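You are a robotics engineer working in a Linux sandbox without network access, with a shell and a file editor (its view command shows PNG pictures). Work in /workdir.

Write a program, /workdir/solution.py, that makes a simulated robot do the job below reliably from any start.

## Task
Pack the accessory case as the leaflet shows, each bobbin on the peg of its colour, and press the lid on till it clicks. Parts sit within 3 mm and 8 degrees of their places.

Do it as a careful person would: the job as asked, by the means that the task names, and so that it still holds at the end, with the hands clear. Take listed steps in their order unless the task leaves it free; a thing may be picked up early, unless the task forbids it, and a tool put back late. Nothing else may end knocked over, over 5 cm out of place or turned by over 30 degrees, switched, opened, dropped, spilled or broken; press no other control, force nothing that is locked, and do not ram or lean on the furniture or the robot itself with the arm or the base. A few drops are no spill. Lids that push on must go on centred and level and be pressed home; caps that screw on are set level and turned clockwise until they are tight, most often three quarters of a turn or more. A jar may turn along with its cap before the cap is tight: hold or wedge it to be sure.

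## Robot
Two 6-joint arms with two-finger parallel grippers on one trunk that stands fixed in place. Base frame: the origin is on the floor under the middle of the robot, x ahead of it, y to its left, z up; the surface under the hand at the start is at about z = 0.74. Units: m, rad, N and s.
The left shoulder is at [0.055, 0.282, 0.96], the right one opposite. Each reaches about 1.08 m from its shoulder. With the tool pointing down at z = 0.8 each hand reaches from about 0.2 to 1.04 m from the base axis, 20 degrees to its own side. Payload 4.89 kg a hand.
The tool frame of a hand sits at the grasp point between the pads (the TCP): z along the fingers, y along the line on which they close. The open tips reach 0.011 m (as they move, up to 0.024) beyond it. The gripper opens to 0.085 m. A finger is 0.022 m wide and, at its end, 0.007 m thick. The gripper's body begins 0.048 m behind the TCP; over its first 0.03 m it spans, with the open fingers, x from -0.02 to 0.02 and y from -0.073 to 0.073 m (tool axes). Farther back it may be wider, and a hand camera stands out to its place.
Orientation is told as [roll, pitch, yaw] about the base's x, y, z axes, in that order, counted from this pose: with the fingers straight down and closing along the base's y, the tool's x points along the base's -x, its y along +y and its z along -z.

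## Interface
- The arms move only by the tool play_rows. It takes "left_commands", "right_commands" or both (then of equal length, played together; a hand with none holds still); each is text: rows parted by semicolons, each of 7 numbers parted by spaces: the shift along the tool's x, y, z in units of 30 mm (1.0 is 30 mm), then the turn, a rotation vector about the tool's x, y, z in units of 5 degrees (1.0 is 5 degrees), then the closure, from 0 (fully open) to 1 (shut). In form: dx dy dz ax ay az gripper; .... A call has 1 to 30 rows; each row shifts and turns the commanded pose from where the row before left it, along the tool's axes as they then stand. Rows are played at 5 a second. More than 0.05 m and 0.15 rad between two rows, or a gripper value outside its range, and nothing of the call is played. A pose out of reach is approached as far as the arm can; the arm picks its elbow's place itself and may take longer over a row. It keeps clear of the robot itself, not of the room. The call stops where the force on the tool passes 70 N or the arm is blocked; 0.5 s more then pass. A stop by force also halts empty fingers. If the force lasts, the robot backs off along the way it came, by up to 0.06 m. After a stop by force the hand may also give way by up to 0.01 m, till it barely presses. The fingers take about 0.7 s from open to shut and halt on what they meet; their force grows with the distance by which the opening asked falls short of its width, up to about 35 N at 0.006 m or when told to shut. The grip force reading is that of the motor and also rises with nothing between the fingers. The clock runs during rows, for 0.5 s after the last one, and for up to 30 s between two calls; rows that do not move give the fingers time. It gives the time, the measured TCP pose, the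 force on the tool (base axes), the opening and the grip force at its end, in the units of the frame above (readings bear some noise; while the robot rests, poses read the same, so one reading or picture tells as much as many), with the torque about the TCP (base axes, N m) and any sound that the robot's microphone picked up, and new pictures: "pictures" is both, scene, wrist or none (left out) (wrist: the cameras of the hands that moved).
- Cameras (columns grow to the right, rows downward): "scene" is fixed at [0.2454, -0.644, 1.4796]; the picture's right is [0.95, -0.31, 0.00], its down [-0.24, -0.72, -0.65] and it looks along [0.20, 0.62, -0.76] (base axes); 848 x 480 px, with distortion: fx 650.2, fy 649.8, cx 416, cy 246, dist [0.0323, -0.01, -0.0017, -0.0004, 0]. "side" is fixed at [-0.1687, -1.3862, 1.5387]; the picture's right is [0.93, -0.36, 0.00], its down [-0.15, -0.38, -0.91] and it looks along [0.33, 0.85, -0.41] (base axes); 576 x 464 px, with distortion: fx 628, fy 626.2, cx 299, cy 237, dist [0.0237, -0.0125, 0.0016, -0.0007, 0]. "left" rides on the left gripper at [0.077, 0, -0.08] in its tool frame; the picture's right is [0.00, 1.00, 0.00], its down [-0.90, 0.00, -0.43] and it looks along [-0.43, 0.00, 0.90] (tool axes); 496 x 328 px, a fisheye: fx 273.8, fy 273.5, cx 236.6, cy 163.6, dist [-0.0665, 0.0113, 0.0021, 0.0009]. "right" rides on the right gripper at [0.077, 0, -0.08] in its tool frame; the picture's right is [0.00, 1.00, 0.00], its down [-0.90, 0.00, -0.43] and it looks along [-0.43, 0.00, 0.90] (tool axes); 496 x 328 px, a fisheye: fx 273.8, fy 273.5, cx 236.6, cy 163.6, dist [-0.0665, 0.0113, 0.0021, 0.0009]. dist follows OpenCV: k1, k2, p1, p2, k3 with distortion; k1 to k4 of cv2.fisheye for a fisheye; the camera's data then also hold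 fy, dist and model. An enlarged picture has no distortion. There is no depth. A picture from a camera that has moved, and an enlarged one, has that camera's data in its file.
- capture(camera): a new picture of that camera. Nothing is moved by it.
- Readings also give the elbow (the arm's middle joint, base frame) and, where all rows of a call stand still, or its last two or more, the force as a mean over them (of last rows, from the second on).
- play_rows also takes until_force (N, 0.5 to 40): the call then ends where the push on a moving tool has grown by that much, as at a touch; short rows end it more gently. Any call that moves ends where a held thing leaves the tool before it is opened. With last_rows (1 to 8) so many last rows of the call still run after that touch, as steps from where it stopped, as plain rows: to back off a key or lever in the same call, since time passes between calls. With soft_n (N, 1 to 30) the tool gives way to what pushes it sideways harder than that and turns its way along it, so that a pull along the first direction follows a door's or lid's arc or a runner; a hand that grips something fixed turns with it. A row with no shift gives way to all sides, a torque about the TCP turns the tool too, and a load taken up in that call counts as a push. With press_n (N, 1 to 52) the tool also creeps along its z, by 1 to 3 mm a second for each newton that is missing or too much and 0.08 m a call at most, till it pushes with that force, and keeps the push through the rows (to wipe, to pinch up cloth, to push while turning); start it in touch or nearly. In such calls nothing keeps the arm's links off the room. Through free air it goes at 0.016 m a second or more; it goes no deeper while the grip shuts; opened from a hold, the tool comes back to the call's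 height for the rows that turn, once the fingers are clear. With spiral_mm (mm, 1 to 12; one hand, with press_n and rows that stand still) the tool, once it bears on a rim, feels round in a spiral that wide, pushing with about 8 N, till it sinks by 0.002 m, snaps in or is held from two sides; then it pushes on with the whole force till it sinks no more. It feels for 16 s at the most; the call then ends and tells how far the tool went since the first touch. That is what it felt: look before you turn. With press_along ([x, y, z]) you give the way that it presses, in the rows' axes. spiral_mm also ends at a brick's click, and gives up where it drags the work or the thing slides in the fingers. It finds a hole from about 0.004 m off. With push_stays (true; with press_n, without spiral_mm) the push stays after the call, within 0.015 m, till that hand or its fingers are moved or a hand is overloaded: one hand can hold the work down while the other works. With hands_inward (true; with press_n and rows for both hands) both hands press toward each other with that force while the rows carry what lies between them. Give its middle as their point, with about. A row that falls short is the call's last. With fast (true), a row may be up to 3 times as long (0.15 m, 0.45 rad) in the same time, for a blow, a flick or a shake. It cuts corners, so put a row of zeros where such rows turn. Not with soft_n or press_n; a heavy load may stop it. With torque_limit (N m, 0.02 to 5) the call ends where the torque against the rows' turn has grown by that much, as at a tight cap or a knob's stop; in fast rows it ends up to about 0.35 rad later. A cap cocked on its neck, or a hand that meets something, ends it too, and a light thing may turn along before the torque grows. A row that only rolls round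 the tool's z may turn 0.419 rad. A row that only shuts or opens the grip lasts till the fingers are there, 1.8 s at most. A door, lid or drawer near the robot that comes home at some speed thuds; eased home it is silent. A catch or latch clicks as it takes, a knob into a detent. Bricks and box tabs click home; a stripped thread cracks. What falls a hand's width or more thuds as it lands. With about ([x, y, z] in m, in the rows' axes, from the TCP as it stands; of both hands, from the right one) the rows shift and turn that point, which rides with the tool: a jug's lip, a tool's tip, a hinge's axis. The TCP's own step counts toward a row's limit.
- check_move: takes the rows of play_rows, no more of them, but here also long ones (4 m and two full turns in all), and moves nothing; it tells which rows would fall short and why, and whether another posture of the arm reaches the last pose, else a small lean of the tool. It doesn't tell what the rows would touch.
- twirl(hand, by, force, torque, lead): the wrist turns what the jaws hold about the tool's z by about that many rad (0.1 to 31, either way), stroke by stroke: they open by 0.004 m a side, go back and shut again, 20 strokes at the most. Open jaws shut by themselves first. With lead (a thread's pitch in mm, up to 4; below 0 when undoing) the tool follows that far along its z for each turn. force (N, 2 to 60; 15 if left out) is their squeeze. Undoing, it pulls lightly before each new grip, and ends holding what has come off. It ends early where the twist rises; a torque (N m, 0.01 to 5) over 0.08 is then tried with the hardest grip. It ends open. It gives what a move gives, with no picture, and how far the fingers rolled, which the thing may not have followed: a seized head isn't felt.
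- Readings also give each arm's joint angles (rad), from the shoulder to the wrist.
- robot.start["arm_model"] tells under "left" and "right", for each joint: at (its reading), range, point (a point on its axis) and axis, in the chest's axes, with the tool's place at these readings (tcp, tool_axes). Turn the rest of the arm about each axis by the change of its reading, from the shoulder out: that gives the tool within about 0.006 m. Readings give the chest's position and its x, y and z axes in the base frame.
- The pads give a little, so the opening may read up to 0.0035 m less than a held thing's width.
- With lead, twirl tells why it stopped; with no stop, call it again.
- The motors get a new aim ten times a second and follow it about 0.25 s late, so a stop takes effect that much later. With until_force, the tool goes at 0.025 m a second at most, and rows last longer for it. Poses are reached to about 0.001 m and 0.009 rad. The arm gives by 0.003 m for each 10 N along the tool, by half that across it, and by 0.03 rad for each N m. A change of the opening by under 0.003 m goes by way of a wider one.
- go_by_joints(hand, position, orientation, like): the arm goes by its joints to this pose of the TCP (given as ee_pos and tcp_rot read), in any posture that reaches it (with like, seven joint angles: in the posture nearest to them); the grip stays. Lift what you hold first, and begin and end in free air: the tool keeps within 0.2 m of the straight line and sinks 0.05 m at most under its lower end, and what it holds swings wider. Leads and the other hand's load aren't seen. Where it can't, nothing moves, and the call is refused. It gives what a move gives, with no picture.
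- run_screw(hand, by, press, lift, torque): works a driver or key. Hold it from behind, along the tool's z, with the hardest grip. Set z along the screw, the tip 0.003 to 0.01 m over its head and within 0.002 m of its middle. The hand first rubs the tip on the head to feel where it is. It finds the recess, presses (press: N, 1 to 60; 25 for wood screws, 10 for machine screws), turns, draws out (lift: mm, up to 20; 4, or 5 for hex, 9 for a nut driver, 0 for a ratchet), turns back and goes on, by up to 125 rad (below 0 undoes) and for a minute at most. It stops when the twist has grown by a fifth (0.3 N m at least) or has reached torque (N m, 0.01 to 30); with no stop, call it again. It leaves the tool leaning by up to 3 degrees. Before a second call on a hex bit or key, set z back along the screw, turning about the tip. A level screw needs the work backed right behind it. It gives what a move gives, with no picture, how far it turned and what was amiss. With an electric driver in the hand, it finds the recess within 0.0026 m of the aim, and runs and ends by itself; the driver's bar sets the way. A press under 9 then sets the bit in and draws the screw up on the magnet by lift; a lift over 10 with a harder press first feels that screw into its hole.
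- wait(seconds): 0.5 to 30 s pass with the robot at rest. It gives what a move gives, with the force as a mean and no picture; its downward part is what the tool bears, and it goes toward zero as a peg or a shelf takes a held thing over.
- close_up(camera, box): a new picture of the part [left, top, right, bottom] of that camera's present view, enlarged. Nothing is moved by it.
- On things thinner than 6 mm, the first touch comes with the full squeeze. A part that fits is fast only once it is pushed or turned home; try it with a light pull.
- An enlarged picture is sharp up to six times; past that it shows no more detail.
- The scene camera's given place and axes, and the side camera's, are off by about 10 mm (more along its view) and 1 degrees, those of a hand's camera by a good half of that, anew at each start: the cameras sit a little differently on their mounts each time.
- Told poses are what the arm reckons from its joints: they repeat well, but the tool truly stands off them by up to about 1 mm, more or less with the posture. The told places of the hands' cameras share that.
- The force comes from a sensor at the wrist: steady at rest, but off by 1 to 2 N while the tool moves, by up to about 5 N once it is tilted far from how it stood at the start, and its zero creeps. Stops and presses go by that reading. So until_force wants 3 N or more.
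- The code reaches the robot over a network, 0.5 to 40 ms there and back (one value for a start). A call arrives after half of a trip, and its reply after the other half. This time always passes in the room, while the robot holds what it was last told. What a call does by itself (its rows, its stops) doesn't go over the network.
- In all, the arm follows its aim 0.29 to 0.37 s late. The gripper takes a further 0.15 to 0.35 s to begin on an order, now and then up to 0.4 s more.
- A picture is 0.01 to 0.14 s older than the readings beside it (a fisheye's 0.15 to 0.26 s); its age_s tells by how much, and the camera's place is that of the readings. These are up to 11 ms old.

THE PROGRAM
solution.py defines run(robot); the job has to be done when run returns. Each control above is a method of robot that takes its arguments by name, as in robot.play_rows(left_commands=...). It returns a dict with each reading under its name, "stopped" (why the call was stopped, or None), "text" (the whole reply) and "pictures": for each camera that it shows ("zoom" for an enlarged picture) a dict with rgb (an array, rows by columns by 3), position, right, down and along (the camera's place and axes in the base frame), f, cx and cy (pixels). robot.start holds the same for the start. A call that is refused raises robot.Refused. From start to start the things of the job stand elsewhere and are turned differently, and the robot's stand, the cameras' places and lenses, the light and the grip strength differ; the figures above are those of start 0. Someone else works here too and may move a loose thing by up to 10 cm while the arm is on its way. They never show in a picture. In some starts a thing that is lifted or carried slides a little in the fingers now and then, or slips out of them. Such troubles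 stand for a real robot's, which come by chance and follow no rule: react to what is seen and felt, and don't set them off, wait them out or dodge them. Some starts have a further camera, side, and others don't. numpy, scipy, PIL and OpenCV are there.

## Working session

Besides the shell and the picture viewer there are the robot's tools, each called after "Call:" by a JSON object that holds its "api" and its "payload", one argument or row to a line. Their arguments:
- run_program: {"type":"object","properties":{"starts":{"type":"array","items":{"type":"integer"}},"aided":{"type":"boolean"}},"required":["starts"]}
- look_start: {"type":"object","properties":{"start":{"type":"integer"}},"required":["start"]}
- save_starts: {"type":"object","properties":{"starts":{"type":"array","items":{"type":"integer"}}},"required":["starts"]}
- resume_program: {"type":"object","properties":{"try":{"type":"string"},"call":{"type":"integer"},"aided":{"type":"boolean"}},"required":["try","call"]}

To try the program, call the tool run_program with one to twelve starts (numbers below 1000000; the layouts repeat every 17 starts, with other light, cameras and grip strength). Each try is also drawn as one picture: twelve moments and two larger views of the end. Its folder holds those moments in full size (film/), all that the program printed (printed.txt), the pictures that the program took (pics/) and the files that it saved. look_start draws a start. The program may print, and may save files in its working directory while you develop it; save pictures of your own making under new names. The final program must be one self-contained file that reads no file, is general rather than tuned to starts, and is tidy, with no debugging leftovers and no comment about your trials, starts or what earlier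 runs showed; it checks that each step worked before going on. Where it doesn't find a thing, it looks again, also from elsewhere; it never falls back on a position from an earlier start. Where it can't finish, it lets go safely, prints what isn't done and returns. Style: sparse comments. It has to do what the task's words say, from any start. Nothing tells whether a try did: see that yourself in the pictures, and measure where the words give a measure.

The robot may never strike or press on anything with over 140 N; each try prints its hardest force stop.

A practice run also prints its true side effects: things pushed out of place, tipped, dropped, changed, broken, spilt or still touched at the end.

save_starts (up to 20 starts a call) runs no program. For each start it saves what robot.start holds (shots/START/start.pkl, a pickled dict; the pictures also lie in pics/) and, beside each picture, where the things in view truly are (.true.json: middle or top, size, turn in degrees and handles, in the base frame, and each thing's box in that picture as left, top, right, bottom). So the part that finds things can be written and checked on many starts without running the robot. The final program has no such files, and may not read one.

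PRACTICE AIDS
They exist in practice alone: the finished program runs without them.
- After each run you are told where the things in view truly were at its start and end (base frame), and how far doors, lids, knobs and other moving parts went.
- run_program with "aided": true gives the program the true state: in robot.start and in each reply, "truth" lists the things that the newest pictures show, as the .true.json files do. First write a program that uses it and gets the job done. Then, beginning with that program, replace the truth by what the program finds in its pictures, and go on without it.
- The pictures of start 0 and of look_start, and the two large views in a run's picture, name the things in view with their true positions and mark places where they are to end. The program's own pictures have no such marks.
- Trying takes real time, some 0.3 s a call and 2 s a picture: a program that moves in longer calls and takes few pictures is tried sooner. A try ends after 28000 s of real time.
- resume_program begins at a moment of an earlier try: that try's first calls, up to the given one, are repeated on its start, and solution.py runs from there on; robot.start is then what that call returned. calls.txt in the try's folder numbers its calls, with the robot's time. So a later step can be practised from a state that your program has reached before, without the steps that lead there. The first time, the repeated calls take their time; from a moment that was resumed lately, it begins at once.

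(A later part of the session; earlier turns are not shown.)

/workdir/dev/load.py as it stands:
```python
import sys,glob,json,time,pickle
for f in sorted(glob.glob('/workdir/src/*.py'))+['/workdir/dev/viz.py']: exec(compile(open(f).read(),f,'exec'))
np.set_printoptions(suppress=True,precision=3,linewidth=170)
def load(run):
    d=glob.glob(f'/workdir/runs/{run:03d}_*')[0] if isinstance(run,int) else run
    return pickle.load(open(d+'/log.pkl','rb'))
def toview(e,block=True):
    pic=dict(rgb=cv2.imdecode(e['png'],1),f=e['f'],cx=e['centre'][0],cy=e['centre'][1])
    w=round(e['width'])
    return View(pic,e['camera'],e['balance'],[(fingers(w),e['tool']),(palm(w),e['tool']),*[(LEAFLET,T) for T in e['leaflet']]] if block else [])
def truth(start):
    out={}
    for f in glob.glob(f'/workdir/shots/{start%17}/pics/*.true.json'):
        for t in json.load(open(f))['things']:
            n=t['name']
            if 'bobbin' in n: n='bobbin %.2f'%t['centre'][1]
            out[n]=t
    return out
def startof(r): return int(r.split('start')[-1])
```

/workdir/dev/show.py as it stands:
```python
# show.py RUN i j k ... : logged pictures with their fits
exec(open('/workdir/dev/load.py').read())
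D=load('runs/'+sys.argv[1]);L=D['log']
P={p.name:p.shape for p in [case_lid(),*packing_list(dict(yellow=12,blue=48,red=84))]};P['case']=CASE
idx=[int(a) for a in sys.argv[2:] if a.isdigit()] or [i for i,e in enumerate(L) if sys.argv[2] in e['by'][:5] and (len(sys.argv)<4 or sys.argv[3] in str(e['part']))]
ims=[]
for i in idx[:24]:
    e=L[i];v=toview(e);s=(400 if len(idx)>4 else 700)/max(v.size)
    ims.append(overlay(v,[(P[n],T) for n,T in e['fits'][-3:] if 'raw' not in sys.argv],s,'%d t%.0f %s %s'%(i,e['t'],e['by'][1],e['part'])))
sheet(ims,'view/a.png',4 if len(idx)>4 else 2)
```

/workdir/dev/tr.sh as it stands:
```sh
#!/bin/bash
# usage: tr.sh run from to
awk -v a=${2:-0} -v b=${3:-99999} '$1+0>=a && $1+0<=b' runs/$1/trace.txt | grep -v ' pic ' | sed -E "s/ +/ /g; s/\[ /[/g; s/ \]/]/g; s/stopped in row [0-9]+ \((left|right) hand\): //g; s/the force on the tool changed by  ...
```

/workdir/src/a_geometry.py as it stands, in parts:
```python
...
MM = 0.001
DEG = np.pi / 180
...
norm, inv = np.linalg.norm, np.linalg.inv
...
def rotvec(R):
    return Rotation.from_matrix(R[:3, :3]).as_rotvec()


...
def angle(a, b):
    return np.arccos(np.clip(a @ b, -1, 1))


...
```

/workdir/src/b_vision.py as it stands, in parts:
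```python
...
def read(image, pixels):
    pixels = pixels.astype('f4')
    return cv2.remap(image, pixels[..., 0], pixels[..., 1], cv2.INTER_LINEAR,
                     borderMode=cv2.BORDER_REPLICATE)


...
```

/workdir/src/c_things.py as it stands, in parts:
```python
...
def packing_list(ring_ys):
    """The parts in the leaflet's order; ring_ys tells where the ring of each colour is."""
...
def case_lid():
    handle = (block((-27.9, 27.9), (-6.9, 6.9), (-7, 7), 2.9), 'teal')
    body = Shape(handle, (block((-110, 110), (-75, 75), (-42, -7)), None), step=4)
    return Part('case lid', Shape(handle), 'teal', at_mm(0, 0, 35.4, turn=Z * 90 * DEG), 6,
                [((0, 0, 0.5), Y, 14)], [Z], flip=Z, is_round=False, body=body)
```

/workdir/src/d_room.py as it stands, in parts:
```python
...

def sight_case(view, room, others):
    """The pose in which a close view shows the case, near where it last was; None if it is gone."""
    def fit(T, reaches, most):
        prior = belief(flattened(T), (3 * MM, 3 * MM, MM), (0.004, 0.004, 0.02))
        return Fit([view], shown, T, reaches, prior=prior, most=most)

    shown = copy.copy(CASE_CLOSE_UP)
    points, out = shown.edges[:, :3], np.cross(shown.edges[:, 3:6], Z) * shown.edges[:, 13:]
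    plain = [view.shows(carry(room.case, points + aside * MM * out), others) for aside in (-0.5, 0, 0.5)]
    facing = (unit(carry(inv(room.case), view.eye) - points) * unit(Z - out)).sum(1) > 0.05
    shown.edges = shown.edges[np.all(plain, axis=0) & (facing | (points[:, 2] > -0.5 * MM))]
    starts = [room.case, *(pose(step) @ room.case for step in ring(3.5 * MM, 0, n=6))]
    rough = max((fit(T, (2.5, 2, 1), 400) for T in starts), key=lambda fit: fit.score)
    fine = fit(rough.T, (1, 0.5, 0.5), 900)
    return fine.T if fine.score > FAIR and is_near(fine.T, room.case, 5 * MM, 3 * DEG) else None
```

```bash
cd /workdir; dev/tr.sh 017_start45 50 260 200 | head -75
```

```text
 52.8 sight case lid n7 merit 0.96 [-106.4 -281. 26.3] z[1 -1 100]
 52.8 sight cleaning brush n7 merit 0.81 [-23.6 197.9 -7.5] z[-1 -4 100]
 52.8 sight oil dropper n7 merit 0.70 [-156.5 243.7 21.2] z[1 0 100]
 52.8 sight needle tube n7 merit 0.65 [60.3 250.2 -3.2] z[0 100 -1]
 52.8 sight tape measure n7 merit 0.75 [-22.9 329.2 -12.5] z[-1 34 94]
 52.8 sight copper thimble n7 merit 0.77 [-169.7 3.8 -5.3] z[0 0 100]
 52.8 sight yellow bobbin n7 merit 0.76 [-129.4 99.8 -0.5] z[-5 3 100]
 52.8 sight blue bobbin n7 merit 0.82 [-129.5 -20. -1.1] z[-1 -1 100]
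 52.8 sight red bobbin n7 merit 0.82 [-129.6 40. -1.] z[0 0 100]
 52.8 sight buttonhole slide n7 merit 0.71 [-96.9 225.7 -6.4] z[0 0 100]
 52.8 sight spool stopper n7 merit 0.72 [-217. 145.2 -14.5] z[-1 -2 100]
 52.8 pack oil dropper
 52.8 locate oil dropper
 72.9 sight oil dropper n1 merit 0.93 [-155.9 245.7 20.8] z[1 1 100]
 78.2 sight oil dropper n2 merit 0.85 [-157.4 244.2 23.7] z[0 0 100]
 78.2 is_seated False oil dropper [-201.4 302. 19.7]mm [-90.1 -0. -0.1]deg
 78.2 pick [-157.4 244.2 23.7] z[0 0 100]
 85.7 approach left w20 seat tool [-145.8 262.1 17.1] z[-47 -73 -50]
 85.7 pick fit score 0.91 0.90 [0. -0.8 -0.5]mm [-0.3 0.2 -0.]deg 
 94.1 grip asked 11.0 width 19.6 force 25.0
 94.1 place None
 100.7 sight_held score 0.85 [-0.2 0.1 0.4]mm [0. -0. -0.3]deg
 100.7 sight_case [-0.5 2.7 0.8]mm [-0.1 -0. 0.]deg
 100.7 align [-0.3 2.5 1.2]mm [-0.2 -0. -0.2]deg goal [43.7 -48.7 26.5] z[0 50 -87]
 103.5 sight_held score 0.87 [-0.1 -0. 0.1]mm [-0.2 -0.1 0.1]deg
 103.5 sight_case [-0.4 3.2 0.9]mm [-0.1 0. -0.]deg
 103.5 align [-0. 0.4 0.1]mm [-0.1 -0. -0.]deg goal [43.7 -48.3 26.6] z[0 50 -87]
 106.8 play {'until_force': 4} | TOUCH | at [43.6 -48.5 32.5] F[-0.6 -0.5 1.5] w19.6 
 108.5 play {'press_n': 10, } | None | at [43.7 -49.3 29.9] F[-1.4 -4.1 6.2] w19.6 | []
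 109.9 play {'press_n': 2, } | None | at [43.8 -49. 30.4] F[-0.8 -2.5 2.7] w19.6 | []
 127.2 play {'press_n': 8, 'spiral_mm': 3} | None | at [45.4 -46.7 28.1] F[-9.4 1.5 12.3] w19.6 | ['the left tool went since the first touch: [0.0013, 0.0022, -0.0017]']
 128.7 play {'press_n': 2, } | None | at [47.4 -46.9 29.3] F[-1.3 0. 1.3] w19.6 | []
 128.7 !! lower Setback('the oil dropper does not go down')
 129.9 grip asked 11.0 width 19.6 force 24.9
 134.0 sight_held score 0.88 [-0.4 0. -0.1]mm [0. -0.8 0.1]deg
 134.0 sight_case UNSEEN
 134.0 find_case_again 
 140.5 sight_case [-0.5 3.2 -0.2]mm [-0. 0. -0.1]deg
 140.5 !! align Setback('the case has moved')
 141.9 grip asked 11.0 width 19.6 force 24.6
 150.0 sight_held score 0.80 [1.4 -0.1 5.6]mm [0. -0.8 0.1]deg
 150.0 sight_case [-0.5 9.4 0.5]mm [-0.2 0. -0.3]deg
 150.0 align [0.3 1.9 6.1]mm [-1. 0. 0.1]deg goal [43.2 -43.5 31.3] z[0 47 -88]
 153.6 sight_held score 0.85 [-0. 0. -0.]mm [-0. -0. -0.]deg
 153.6 sight_case [-0.7 9.1 0.8]mm [-0.2 0. -0.4]deg
 153.6 align [-0.1 -0.2 0.9]mm [-0.2 0. -0.]deg goal [43.1 -43.8 31.6] z[0 47 -88]
 156.4 sight_held score 0.82 [0.3 -0. -0.4]mm [-0. 0.3 0.1]deg
 156.4 sight_case [-0.6 9.6 0.6]mm [-0.1 0. -0.4]deg
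 156.4 align [0. 0.8 -0.4]mm [0.3 -0. -0.]deg goal [43.1 -43.1 31.2] z[0 47 -88]
 160.4 play {'until_force': 4} | TOUCH | at [43.1 -44. 31.6] F[-0.7 -0.6 2.1] w19.6 
 162.1 grip asked 27.0 width 26.4 force 0.0
 164.6 sight_case [-0.6 8.9 0.9]mm [-0.2 0. -0.2]deg
 164.6 locate oil dropper
 169.6 sight_case [1.4 7.3 0.4]mm [0. 0. -0.2]deg
 169.6 sight oil dropper n2 merit 0.82 [42.9 -49.9 4.5] z[-1 -100 0]
 169.6 is_seated True oil dropper [-0.3 -0.9 0.5]mm [0.1 -0. -0.2]deg
 169.6 pack spool stopper
 169.6 locate spool stopper
 174.1 sight spool stopper n1 merit 0.68 [-216.2 146.7 -18.6] z[0 0 100]
 179.8 sight spool stopper n2 merit 0.68 [-217.2 146.3 -17.6] z[0 0 100]
 179.8 is_seated False spool stopper [-260.7 121.5 -26.1]mm [0.2 -0.1 -0.]deg
 179.8 pick [-217.2 146.3 -17.6] z[0 0 100]
 179.8 TIP spool stopper [0.8 0. -0.6]
 179.8 NO TIP
 188.9 approach left w14 seat tool [-212.2 146.5 4.5] z[-26 -1 -97]
 188.9 pick fit score 0.74 0.72 [0.2 -0.5 -0.5]mm [-0.1 0. -0.6]deg 
 197.1 grip asked 5.0 width 13.9 force 25.4
 197.1 place None
 201.3 sight_held score 0.74 [-1.5 0. -0.3]mm [0.1 -0.1 -0.9]deg
 201.3 sight_case [0.4 6.9 0.3]mm [0.1 0.1 -0.3]deg
 201.3 align [-0.4 -2.5 0.4]mm [-0. 0.1 0.]deg goal [48. 23.6 31.] z[-25 -7 -97]
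 204.1 sight_held score 0.71 [-0.2 0. 0.3]mm [0.2 0.2 -0.9]deg
 204.1 sight_case [0.1 6.7 0.2]mm [0.1 0. -0.3]deg
 204.1 align [-0.4 -0.3 0.3]mm [0.1 -0.2 -0.]deg goal [47.6 23.4 31.3] z[-25 -7 -97]
 209.1 play {'until_force': 4} | None | at [47.6 23.4 31.7] F[0. 0. 2.5] w13.9 | 
```

```bash
cd /workdir; awk '$1+0>=100 && $1+0<=136' runs/017_start45/trace.txt | grep " pic " | awk '{print $1,$3}' | tr '\n' ';'; grep "calibrate" runs/017_start45/trace.txt | cut -c1-200; grep "sight_case" runs/017_start45/trace.txt | sed -E 's/ +/ /g; s/-> sight_case//; s/mm.*\[/ /; s/\]deg//' | awk 'NR%3==0' | head -50 | tr '\n' '|'
```

```text
100.7 16;100.7 17;103.5 18;103.5 19;134.0 20;134.0 21;   8.5 calibrate left
  20.9 -> calibrate case [520.2   4.5 765.3] z[  0   0 100] mount [  5.3  -0.  -12.3]mm [-0.2 -0.3 -0.4]deg
 451.7     calibrate right
 466.0     -> calibrate case [521.    3.3 769. ] z[  0   0 100] mount [-8.8  0.3  9.1]mm [0.2 0.3 0. ]deg
 134.0  UNSEEN| 153.6  [-0.7 9.1 0.8] -0.2 0. -0.4| 169.6  [1.4 7.3 0.4]  0. 0. -0.2| 213.2  [0. 6.6 0.8] -0. 0. -0.3| 238.6  [-0.2 4.8 0.8]  0.3 -0.1 -0.3| 329.1  [-0.3 7.8 0.2]  0. 0. -0.3| 370.1  [-0.8 8. 0.7] -0. -0.1 -0.3| 416.9  [0.2 7.8 0.5] -0.1 -0.1 -0.3| 434.3  [0.7 5.6 0.5]  0.2 -0. -0.4| 575.3  UNSEEN| 594.1  [ 1. 14.7 2.1] -0.1 -0. -2.5| 706.9  [ 1.9 22. 2. ] -0.1 -0.1 -2.5| 805.6  [ 0.4 26.3 2.2] -0. -0.1 -2.2| 843.0  [ 0.6 29.3 1.9] -0.1 -0. -2.6| 934.6  [ 1. 34.9 2.2] -0.1 -0.1 -2. | 974.5  [ 0.8 35.3 0.1] -0. -0. -2.|1058.8  UNSEEN|1077.6  [ 5. 43.7 2.2] -0.1 -0. -3.5|1186.5  UNSEEN|1205.3  [ 6.1 46.7 2. ] -0.1 -0.1 -4.5|1299.2  [ 0.8 51.4 2.1] -0.1 -0.1 -4. |1339.9  [ 0.9 51.4 0.1] -0. -0. -4.|1442.6  [ 0.6 60. 1.9] -0.1 -0.1 -3.7|1479.7  [ 1.2 64.4 2.2] -0.1 -0.1 -4.8|1560.7  [ 1.6 69.1 1.9] -0.1 -0.1 -2.4|1596.9  [ 2.1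 70.3 2.2] -0.1 -0.1 -3.9|1712.5  [ 4.5 74.1 2.2] -0.1 -0.1 -3.4|1748.8  [ 5.1 75.9 2.2] -0.1 -0. -3. |1863.6  [ 4.2 82. 2. ] -0.1 -0.1 -5.4|1900.6  [ 1.5 82.1 2.2] -0.1 -0.1 -5.9|1993.2  [ 0.2 89.6 2.1] -0.1 -0.1 -5.7|2030.3  [ 3.3 92.3 2. ] -0.1 -0.1 -6.5|2066.6  [ 6.6 95.1 2.2] -0.1 -0. -6.5|2186.1  [ 9.6 95.5 2.1] -0.1 -0.1 -6.9|2223.4  [11.5 98.9 2.1] -0.1 -0.1 -7.6|2311.8  [ 13.2 105.9 2.2] -0. -0.1 -7.3|2352.2  [ 13.1 106.2 0.3] -0. -0. -7.3|2440.7  UNSEEN|2459.6  [ 8.9 115.5 2.1] -0.1 -0.1 -6.3|
```

```bash
cd /workdir; ls -d runs/*start45; ls dev; grep -h "> calibrate" runs/01[1-7]*/trace.txt | sed -E 's/ +/ /g; s/.*case \[//; s/\] z.*mount//' | sort -u | awk '{print}' | cut -c1-70 | paste - - | head -40
```

```text
runs/011_start45
runs/012_start45
runs/013_start45
runs/017_start45
ba.pkl
ba.py
cal.py
cal_left.pkl
cal_right.pkl
casefit.py
common.py
cradle.py
dims.py
ed.py
fitparts.py
grip.py
lib0.py
lidfit.py
load.py
log.py
m1.py
m2.py
models0.py
rect.py
show.py
survey_only.py
t.py
t_cal.py
t_cal2.py
t_case.py
t_case2.py
t_case2_sum.py
t_case_sum.py
t_chain.py
t_col.py
t_fc.py
t_held.py
t_lead.py
t_leads.py
t_mc.py
t_moved.py
t_one.py
t_plan.py
t_reg.py
t_reg_sum.py
t_replay.py
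t_seat.py
t_sight.py
t_tiles.py
t_white.py
t_why.py
t_why2.py
t_z.py
tr.sh
viz.py
x_band.py
x_cal.py
x_drop.py
x_pocket.py
x_reach.py
x_tip.py
469.2 4.9 767.6 [-2. -0.1 -1. ]mm [-0.2 -0.3 -0.4]deg	469.2 4.9 767.7 [-2. -0.2 -1.1]mm [-0.2 -0.3 -0.4]deg
469.3 4.6 767.7 [-2. -0. -1.]mm [-0.2 -0.3 -0.3]deg	469.7 5. 768.5 [-2.5 -2.6 -5.4]mm [-0.1 0.4 0.3]deg
469.9 5.6 768.1 [-5.3 2. 9.5]mm [ 0.8 -0.4 -0.2]deg	470.1 5.1 768.3 [-4.3 2.9 5.2]mm [-0.5 0.1 0.2]deg
470.1 5.1 768.4 [-4.3 2.9 5.2]mm [-0.5 0.1 0.2]deg	470.1 5.3 768.  [-2.5 -2.7 -5.4]mm [-0.2 0.4 0.3]deg
470.2 5.4 768.3 [-4.4 2.8 5.2]mm [-0.6 0.2 0.2]deg	519.1 5.8 767.1 [-0.2 -1.5 0. ]mm [ 0.1 -0.6 0.1]deg
519.2 -95.7 768.1 [ 3.7 6.1 -0.4]mm [ 0. 0.3 -0.1]deg	519.7 -94.8 768.  [-4.9 -2.9 7.6]mm [-0.4 -0.3 -0.1]deg
519.7 -94.8 768.  [-4.9 -3. 7.6]mm [-0.4 -0.3 -0.1]deg	519.7 -94.8 768.  [-5. -3. 7.6]mm [-0.4 -0.3 -0.1]deg
519.8 -95.4 768.1 [ 6.6 0.1 -9.1]mm [-0. -0. -0.1]deg	519.8 -95.7 768.  [ 6.5 0.1 -9.1]mm [ 0. 0. -0.]deg
520. -45.4 768.1 [ 0.6 -0.2 -5.5]mm [-0.2 0.4 0.1]deg	520. 4.5 765.3 [ 5.3 0.1 -12.4]mm [-0.1 -0.2 -0.3]deg
520.1 4.5 765.3 [ 5.3 0. -12.4]mm [-0.1 -0.2 -0.4]deg	520.1 4.5 765.3 [ 5.3 0.1 -12.4]mm [-0.2 -0.2 -0.3]deg
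520.2 4.5 765.3 [ 5.3 -0. -12.3]mm [-0.2 -0.3 -0.4]deg	520.8 -93.6 768.5 [ 1.1 -0.8 0.4]mm [-0.4 0.2 0. ]deg
521. 3.3 769.  [-8.8 0.3 9.1]mm [0.2 0.3 0. ]deg	521.1 7.1 767.8 [-0.9 -3.3 -4.7]mm [-0. 0.8 0.1]deg
521.1 7.1 767.8 [-0.9 -3.3 -4.7]mm [-0.1 0.8 0.1]deg	521.2 6.9 767.9 [-0.9 -3.3 -4.7]mm [-0. 0.8 0.2]deg
521.2 7.2 767.8 [-0.9 -3.4 -4.7]mm [-0.1 0.8 0.1]deg	569.3 103.9 768.  [-5.9 -5.9 0.5]mm [ 0.3 -0.2 0.5]deg
569.4 103.9 767.9 [-5.9 -6. 0.6]mm [ 0.3 -0.2 0.4]deg	569.4 103.9 768.  [-5.9 -6. 0.6]mm [ 0.3 -0.2 0.4]deg
569.5 104.1 767.5 [-6.7 -0.2 -0.1]mm [ 0. 0. -0.2]deg	569.5 104.5 767.6 [-6.7 -0.3 -0.1]mm [-0. 0. -0.2]deg
569.9 104.4 767.7 [-6.6 -0.3 -0.1]mm [ 0. -0. -0.2]deg	569.9 4.1 768.4 [-6.3 -6.9 10. ]mm [-0.1 -0. -0.6]deg
569.9 4.2 768.4 [-6.3 -6.9 10.1]mm [-0.1 -0. -0.6]deg	570. 105.8 767.7 [ 4.5 -2.3 -4. ]mm [0.5 0.2 0.4]deg
570.4 105. 768.5 [ 2.6 -4.8 -0. ]mm [-0.4 0.4 -0. ]deg	571.6 55.5 768.  [-1.5 -0.6 1.4]mm [-0.2 0.2 -0.2]deg
571.6 55.6 768.  [-1.5 -0.6 1.4]mm [-0.2 0.1 -0.2]deg	620. 56.3 768.1 [ 1.1 -2.4 -2.3]mm [0.1 0.4 0.1]deg
620.1 -95.9 768.1 [-2.4 -5. 4. ]mm [-0.7 0.5 0.1]deg	620.1 56.3 768.1 [ 1. -2.4 -2.4]mm [0.1 0.4 0.1]deg
620.3 -96.1 768.  [-2.4 -5. 4. ]mm [-0.7 0.5 0. ]deg	620.5 -96.5 768.3 [-6. -2.2 8. ]mm [0.2 0.4 0.2]deg
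620.5 -96.5 768.4 [-6. -2.2 8. ]mm [0.2 0.4 0.2]deg	620.7 55.9 769.4 [-4.2 -0.1 -1.7]mm [-0.2 -0.5 -0.1]deg
621. 55.3 768.2 [-4.3 0.1 -1.8]mm [-0.2 -0.4 -0. ]deg	668.8 3.8 767.1 [ 7.4 -0.8 -11.3]mm [ 0.2 -0.6 0.4]deg
668.8 4.1 767.  [ 7.4 -0.9 -11.3]mm [ 0.2 -0.6 0.3]deg	669. 6.6 767.5 [3.3 1.4 8.2]mm [-0. 0.6 0. ]deg
669. 6.6 767.5 [3.3 1.5 8.2]mm [-0. 0.5 0. ]deg	669.6 -46.9 768.3 [-4.4 0.9 -6.8]mm [-0.3 0.5 0.1]deg
670.2 -45.1 768.3 [-6. 0.5 -2.1]mm [-0.2 -0.1 0.2]deg	670.6 -45.7 767.7 [-2.4 7.1 -3.2]mm [-0.4 0.3 -0.1]deg
670.7 -45.9 767.8 [-2.4 7.2 -3.2]mm [-0.3 0.3 -0.1]deg	670.8 -44.5 767.6 [ 4.1 -0.6 -12.7]mm [0.2 0.2 0.2]deg
```

```bash
cd /workdir; awk '$1+0>=505 && $1+0<=625' runs/017_start45/trace.txt | sed -E "s/ +/ /g; s/\[ /[/g; s/stopped in row [0-9]+ \((left|right) hand\): //g; s/the force on the tool changed[^|]*/TOUCH /; s/'press_along': \[[^]]*\],? ?//; s/-> //; s/\| \[\".*//" | grep -v "'until_force': 5} | None" | cut -c1-190 | head -60
```

```text
 505.0 pic 83 right
 505.0 sight red bobbin n1 merit 0.91 [-141.3 155.7 -4.5] z[-71 -70 0]
 510.6 pic 84 right
 510.6 sight red bobbin n2 merit 0.92 [-141.4 155.6 -4.7] z[-71 -71 -1]
 510.6 is_seated False red bobbin [-135.8 63.7 -10.5]mm [-63.3 63.3 -0. ]deg
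 510.6 pick [-141.4 155.6 -4.7] z[-71 -71 -1]
 526.3 approach left w20 seat tool [-130.5 166.4 10.4] z[-50 -50 -71]
 526.3 pic 85 left
 526.3 pick fit score 0.97 0.97 [0.1 -2.2 0.2]mm [-0.3 0.3 -0.1]deg 
 534.8 grip asked 11.0 width 20.4 force 26.5
 534.8 place None
 541.2 pic 86 left
 541.2 sight_held score 0.87 [0.2 0. 0.2]mm [-0.1 -0. 0.2]deg
 541.2 pic 87 left
 541.2 sight_case [0.1 9.2 2. ]mm [-0.1 -0.1 -0.4]deg
 541.2 align [0.2 1.4 2.1]mm [-0.1 -0.3 0. ]deg goal [-9.3 78.8 23.4] z[19 68 -71]
 544.1 pic 88 left
 544.1 sight_held score 0.85 [0.1 0.1 -0.1]mm [-0. 0.1 0.1]deg
 544.1 pic 89 left
 544.1 sight_case [0. 9.3 2. ]mm [-0.1 -0.1 -0.4]deg
 544.1 align [0.1 0.3 -0. ]mm [-0. -0. 0.]deg goal [-9.2 79.1 23.4] z[19 68 -71]
 548.1 play {'until_force': 4} | TOUCH | at [-9.1 79. 27. ] F[-1.1 -0.8 3.4] w20.4 
 549.8 play {'press_n': 10, } | None | at [-9. 78.9 26.8] F[-2.2 0.6 8.6] w20.4 
 551.2 play {'press_n': 2, } | None | at [-9.1 79. 27. ] F[-1.1 -0.5 2.4] w20.4 
 568.5 play {'press_n': 8, 'spiral_mm': 3} | None | at [-6.6 83.1 26.6] F[-8.1 -2.2 10.3] w20.4 
 570.0 play {'press_n': 2, } | None | at [-5.4 84.4 27.6] F[-2.6 -2.1 2.4] w20.4 
 570.0 !! lower Setback('the red bobbin does not go down')
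 571.2 grip asked 11.0 width 20.4 force 26.8
 575.3 pic 90 left
 575.3 sight_held score 0.86 [0.1 -0. -0.1]mm [-0.1 -0.1 0. ]deg
 575.3 pic 91 left
 575.3 sight_case UNSEEN
 575.3 find_case_again 
 581.8 pic 92 left
 581.8 sight_case [0. 9.5 0. ]mm [-0. -0. -0.5]deg
 581.8 !! align Setback('the case has moved')
 583.2 grip asked 11.0 width 20.4 force 26.8
 591.3 pic 93 left
 591.3 sight_held score 0.84 [0. -0.1 0.1]mm [0.1 -0. 0. ]deg
 591.3 pic 94 left
 591.3 sight_case [1.3 14.6 2. ]mm [-0. -0.1 -2.4]deg
 591.3 align [1.2 2.5 2. ]mm [-0. 0. -0.]deg goal [-5.7 84.7 23.5] z[21 67 -71]
 594.1 pic 95 left
 594.1 sight_held score 0.84 [0. -0.1 0. ]mm [0.4 0.2 -0. ]deg
 594.1 pic 96 left
 594.1 sight_case [1. 14.7 2.1]mm [-0.1 -0. -2.5]deg
 594.1 align [-0.2 0.1 -0. ]mm [0.2 0.3 -0. ]deg goal [-5.9 84.8 23.5] z[21 68 -71]
 597.3 play {'until_force': 4} | TOUCH | at [-5.3 84.5 31.4] F[-1.4 0. 1.9] w20.4 
 599.0 play {'press_n': 10, } | None | at [-5.6 84.4 26.8] F[-2.4 0.7 5.4] w20.4 
 600.4 play {'press_n': 2, } | None | at [-5.6 84.5 26.8] F[-1.6 -0.3 1.8] w20.4 
 608.8 play {'press_n': 8, 'spiral_mm': 3} | it sank and bears again, or is held from two sides; the commanded pose is now the measured one | at [-4.1 87.7 26.9] F[0.7 -0.3 2.9] w20.4 
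 608.8 !! lower Setback('the red bobbin does not go down')
 610.0 grip asked 11.0 width 20.4 force 26.8
 610.0 recover 
 611.3 grip asked 11.0 width 20.4 force 26.5
 611.3 place [-62. -148. -4.7] z[0 -100 0]
 617.5 pic 97 left
 617.5 sight_held score 0.84 [-0.1 0.2 -0.2]mm [-0.1 1.9 0.2]deg
 617.5 align [0.1 -0.7 0.5]mm [1.9 -0. 0.2]deg goal [-61.9 -133.1 10.5] z[0 -68 -73]
 620.2 pic 98 left
```

```bash
cd /workdir; cat dev/t_case2.py; cat dev/t_case2_sum.py
```

```text
# sight_case from wrong starting poses: scores of right and wrong fits
exec(open('/workdir/dev/load.py').read())
np.set_printoptions(precision=2)
PARTS={p.name:p for p in [case_lid(),*packing_list(dict(yellow=12,blue=48,red=84))]}
F0=Fit; last=[]
class Fit(F0):
    def __init__(s,*a,**k): F0.__init__(s,*a,**k); last[:]=[s]
class R: pass
rng=np.random.default_rng(0); out=[]
for run in sorted(r for a in sys.argv[2:] for r in glob.glob('runs/'+a+'*')):
    D=load(run);L=D['log']
    for i,e in enumerate(L):
        if not any(k=='case' for k,_ in e['fits']) or i>150: continue
        v=toview(e); kind=e['by'][1] if e['by'][1]!='look' else e['by'][3]
        for size in (0,3,6,10,20,40):
            a=rng.uniform(0,2*np.pi)
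            err=pose((size*MM*np.cos(a),size*MM*np.sin(a),0),Z*rng.normal(0,.1*size*DEG))
            oth=[(PARTS[k].shape,err@A if abs(A[0,3])<.08 and abs(A[1,3])<.115 else A) for k,A in e['things'].items() if A is not None]
            if e['load']: oth.append((PARTS[e['load'][0]].shape,e['tool']@e['load'][1]))
            r=R(); r.case=err@e['tray']
            sight_case(v,r,oth); f=last[0]
            if size==0: ref=f.T
            out.append((run[5:],i,kind,e['part'],size,norm((f.T-ref)[:3,3])*1e3,f.score))
pickle.dump(out,open(sys.argv[1],'wb'))
import pickle,sys,numpy as np
np.set_printoptions(suppress=True,precision=2,linewidth=170)
out=[x for f in sys.argv[1:] for x in pickle.load(open(f,'rb'))]
for kind in sorted({x[2] for x in out}):
    for size in (0,3,6,10,20,40):
        a=np.array([x[5:] for x in out if x[2]==kind and x[4]==size])
        ok=a[:,0]<1
        print(kind,size,'n',len(a),'right %d'%ok.sum(),np.percentile(a[ok,1],[0,5,50]) if ok.any() else '','wrong',np.percentile(a[~ok,1],[50,90,100]) if (~ok).any() else '')
for x in sorted((x for x in out if x[5]>1),key=lambda x:-x[6])[:25]: print(*x[:5],'%.1f %.2f'%x[5:])
for x in sorted((x for x in out if x[4]==0),key=lambda x:x[6])[:10]: print(*x[:5],'%.1f %.2f'%x[5:])
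```

```bash
cd /workdir; cat > dev/t_prior.py <<'E'
exec(open('/workdir/dev/load.py').read())
import inspect,re
np.set_printoptions(precision=1,suppress=True)
PARTS={p.name:p for p in [case_lid(),*packing_list(dict(yellow=12,blue=48,red=84))]}
src=open('src/d_room.py').read(); src=src[src.index('def sight_case'):]
V={}
for name,z,t in (('1',1,.004),('10',10,.004),('10t',10,.015)):
    exec(src.replace('def sight_case','def sc').replace('(3 * MM, 3 * MM, MM), (0.004, 0.004, 0.02)','(5 * MM, 5 * MM, %f * MM), (%f, %f, 0.02)'%(z,t,t)).replace('5 * MM, 3 * DEG','9 * MM, 3 * DEG')); V[name]=sc
class R: pass
out=[]
for run in sorted(r for a in sys.argv[2:] for r in glob.glob('runs/'+a+'*')):
    D=load(run);L=D['log']
    for i,e in enumerate(L):
        if not any(k=='case' for k,_ in e['fits']) or i>200 or e['by'][1]!='align': continue
        if i+2<len(L) and L[i+2]['by'][1]=='align': continue
        v=toview(e); oth=[(PARTS[k].shape,A) for k,A in e['things'].items() if A is not None]+[(PARTS[e['load'][0]].shape,e['tool']@e['load'][1])]
        r=R(); r.case=e['tray']; Ts={k:f(v,r,oth) for k,f in V.items()}
        if any(T is None for T in Ts.values()): continue
        seat=D['seats'].get(e['load'][0],PARTS['case lid'].seat)
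        P={k:(T@seat)[:3,3]*1e3 for k,T in Ts.items()}
        out.append((run[5:],i,e['load'][0],angle(e['tool'][:3,2],-Z)/DEG,P['1'][2]-seat[2,3]*1e3,P['10']-P['1'],P['10t']-P['1'],rotvec(Ts['10t'])[:2]/DEG))
pickle.dump(out,open(sys.argv[1],'wb'))
E
export OMP_NUM_THREADS=1; (timeout 550 python dev/t_prior.py /tmp/pa.pkl 011_start3 011_start45 017_start45 & timeout 550 python dev/t_prior.py /tmp/pb.pkl 011_start4[0-46-9] 017_start[356]; wait)
cat > /tmp/s.py <<'E'
import pickle,numpy as np
np.set_printoptions(precision=1,suppress=True)
out=pickle.load(open('/tmp/pa.pkl','rb'))+pickle.load(open('/tmp/pb.pkl','rb'))
for n in sorted({o[2] for o in out}):
    a=[o for o in out if o[2]==n and '45' not in o[0]]
    z=np.array([[o[4],o[4]+o[5][2],o[4]+o[6][2],np.linalg.norm(o[5][:2]),np.linalg.norm(o[6][:2])] for o in a])
    print('%-17s n%d z mean'%(n,len(a)),z[:,:3].mean(0).round(2).tolist(),'sd',z[:,:3].std(0).round(2).tolist(),'dxy max',z[:,3:].max(0))
for o in [o for o in out if '45' in o[0]][:26]: print(*o[:3],'t%.0f z%.1f'%o[3:5],*o[5:])
E
python /tmp/s.py
```

```text
blue bobbin       n12 z mean [-0.05, -0.05, -0.04] sd [0.27, 0.29, 0.29] dxy max [0.  0.1]
buttonhole slide  n12 z mean [0.27, 0.31, 0.12] sd [0.19, 0.22, 0.31] dxy max [0.  0.2]
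case lid          n12 z mean [-0.01, -0.01, -0.02] sd [0.29, 0.32, 0.31] dxy max [0.  0.2]
cleaning brush    n13 z mean [0.07, 0.08, -0.35] sd [0.17, 0.2, 0.19] dxy max [0.  0.1]
copper thimble    n12 z mean [0.05, 0.07, 0.01] sd [0.28, 0.32, 0.36] dxy max [0.1 0.1]
needle tube       n12 z mean [-0.11, -0.1, -0.12] sd [0.17, 0.18, 0.18] dxy max [0.  0.1]
oil dropper       n13 z mean [0.11, 0.11, 0.27] sd [0.34, 0.37, 0.38] dxy max [0.1 0.3]
red bobbin        n12 z mean [-0.04, -0.05, 0.0] sd [0.28, 0.29, 0.28] dxy max [0. 0.]
spool stopper     n11 z mean [0.19, 0.2, 0.2] sd [0.19, 0.2, 0.21] dxy max [0.  0.1]
tape measure      n12 z mean [0.29, 0.3, 0.36] sd [0.38, 0.39, 0.43] dxy max [0.  0.1]
yellow bobbin     n12 z mean [-0.14, -0.15, -0.11] sd [0.3, 0.32, 0.33] dxy max [0.  0.1]
011_start45 27 oil dropper t26 z0.8 [ 0.  -0.1  0.1] [ 0.1 -0.2  0.4] [-0.4 -0.1]
011_start45 34 oil dropper t1 z0.2 [0.  0.  0.1] [-0.1 -0.2  0.2] [ 0.7 -0.4]
011_start45 41 oil dropper t0 z0.4 [0.  0.  0.1] [-0.  -0.1  0.3] [ 0.6 -0.4]
011_start45 50 spool stopper t12 z0.7 [ 0.  -0.1  0.1] [ 0.  -0.1  0.1] [-0.2  0.2]
011_start45 59 spool stopper t1 z0.8 [-0.  -0.   0.1] [-0.  -0.   0.1] [-0.1  0.3]
011_start45 66 spool stopper t1 z0.4 [ 0. -0.  0.] [-0.  -0.   0.1] [-0.1 -0. ]
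011_start45 73 spool stopper t1 z0.6 [-0. -0.  0.] [ 0. -0.  0.] [-0.1  0.3]
011_start45 80 spool stopper t1 z0.7 [-0.  -0.   0.1] [-0.  -0.1  0.1] [-0.1  0.3]
011_start45 87 spool stopper t1 z0.7 [-0.  -0.   0.1] [ 0. -0.  0.] [-0.1  0.3]
011_start45 94 spool stopper t1 z0.8 [-0.  -0.   0.1] [ 0.  -0.1  0. ] [-0.1  0.3]
011_start45 103 spool stopper t0 z0.5 [-0. -0.  0.] [ 0. -0.  0.] [-0.1  0.3]
011_start45 110 spool stopper t1 z0.8 [-0.  -0.   0.1] [-0.  -0.1  0.1] [-0.1  0.3]
011_start45 119 spool stopper t1 z0.7 [-0.  -0.   0.1] [ 0. -0.  0.] [-0.1  0.3]
017_start45 28 oil dropper t28 z0.7 [ 0.  -0.1  0.1] [ 0.1 -0.2  0.3] [-0.2 -0. ]
017_start45 37 spool stopper t15 z0.2 [ 0. -0.  0.] [ 0.  -0.  -0.1] [0.1 0.2]
017_start45 53 tape measure t45 z0.0 [0.1 0.  0.2] [0.1 0.  0.2] [-0. -0.]
017_start45 62 yellow bobbin t1 z0.6 [ 0. -0.  0.] [-0. -0.  0.] [-0.2 -0.3]
017_start45 71 blue bobbin t1 z0.4 [ 0. -0.  0.] [-0.  0. -0.] [-0.2 -0.3]
```

```bash
cd /workdir; OMP_NUM_THREADS=1 python dev/show.py 017_start45 18 19 88 89
```

```text
(no output)
```

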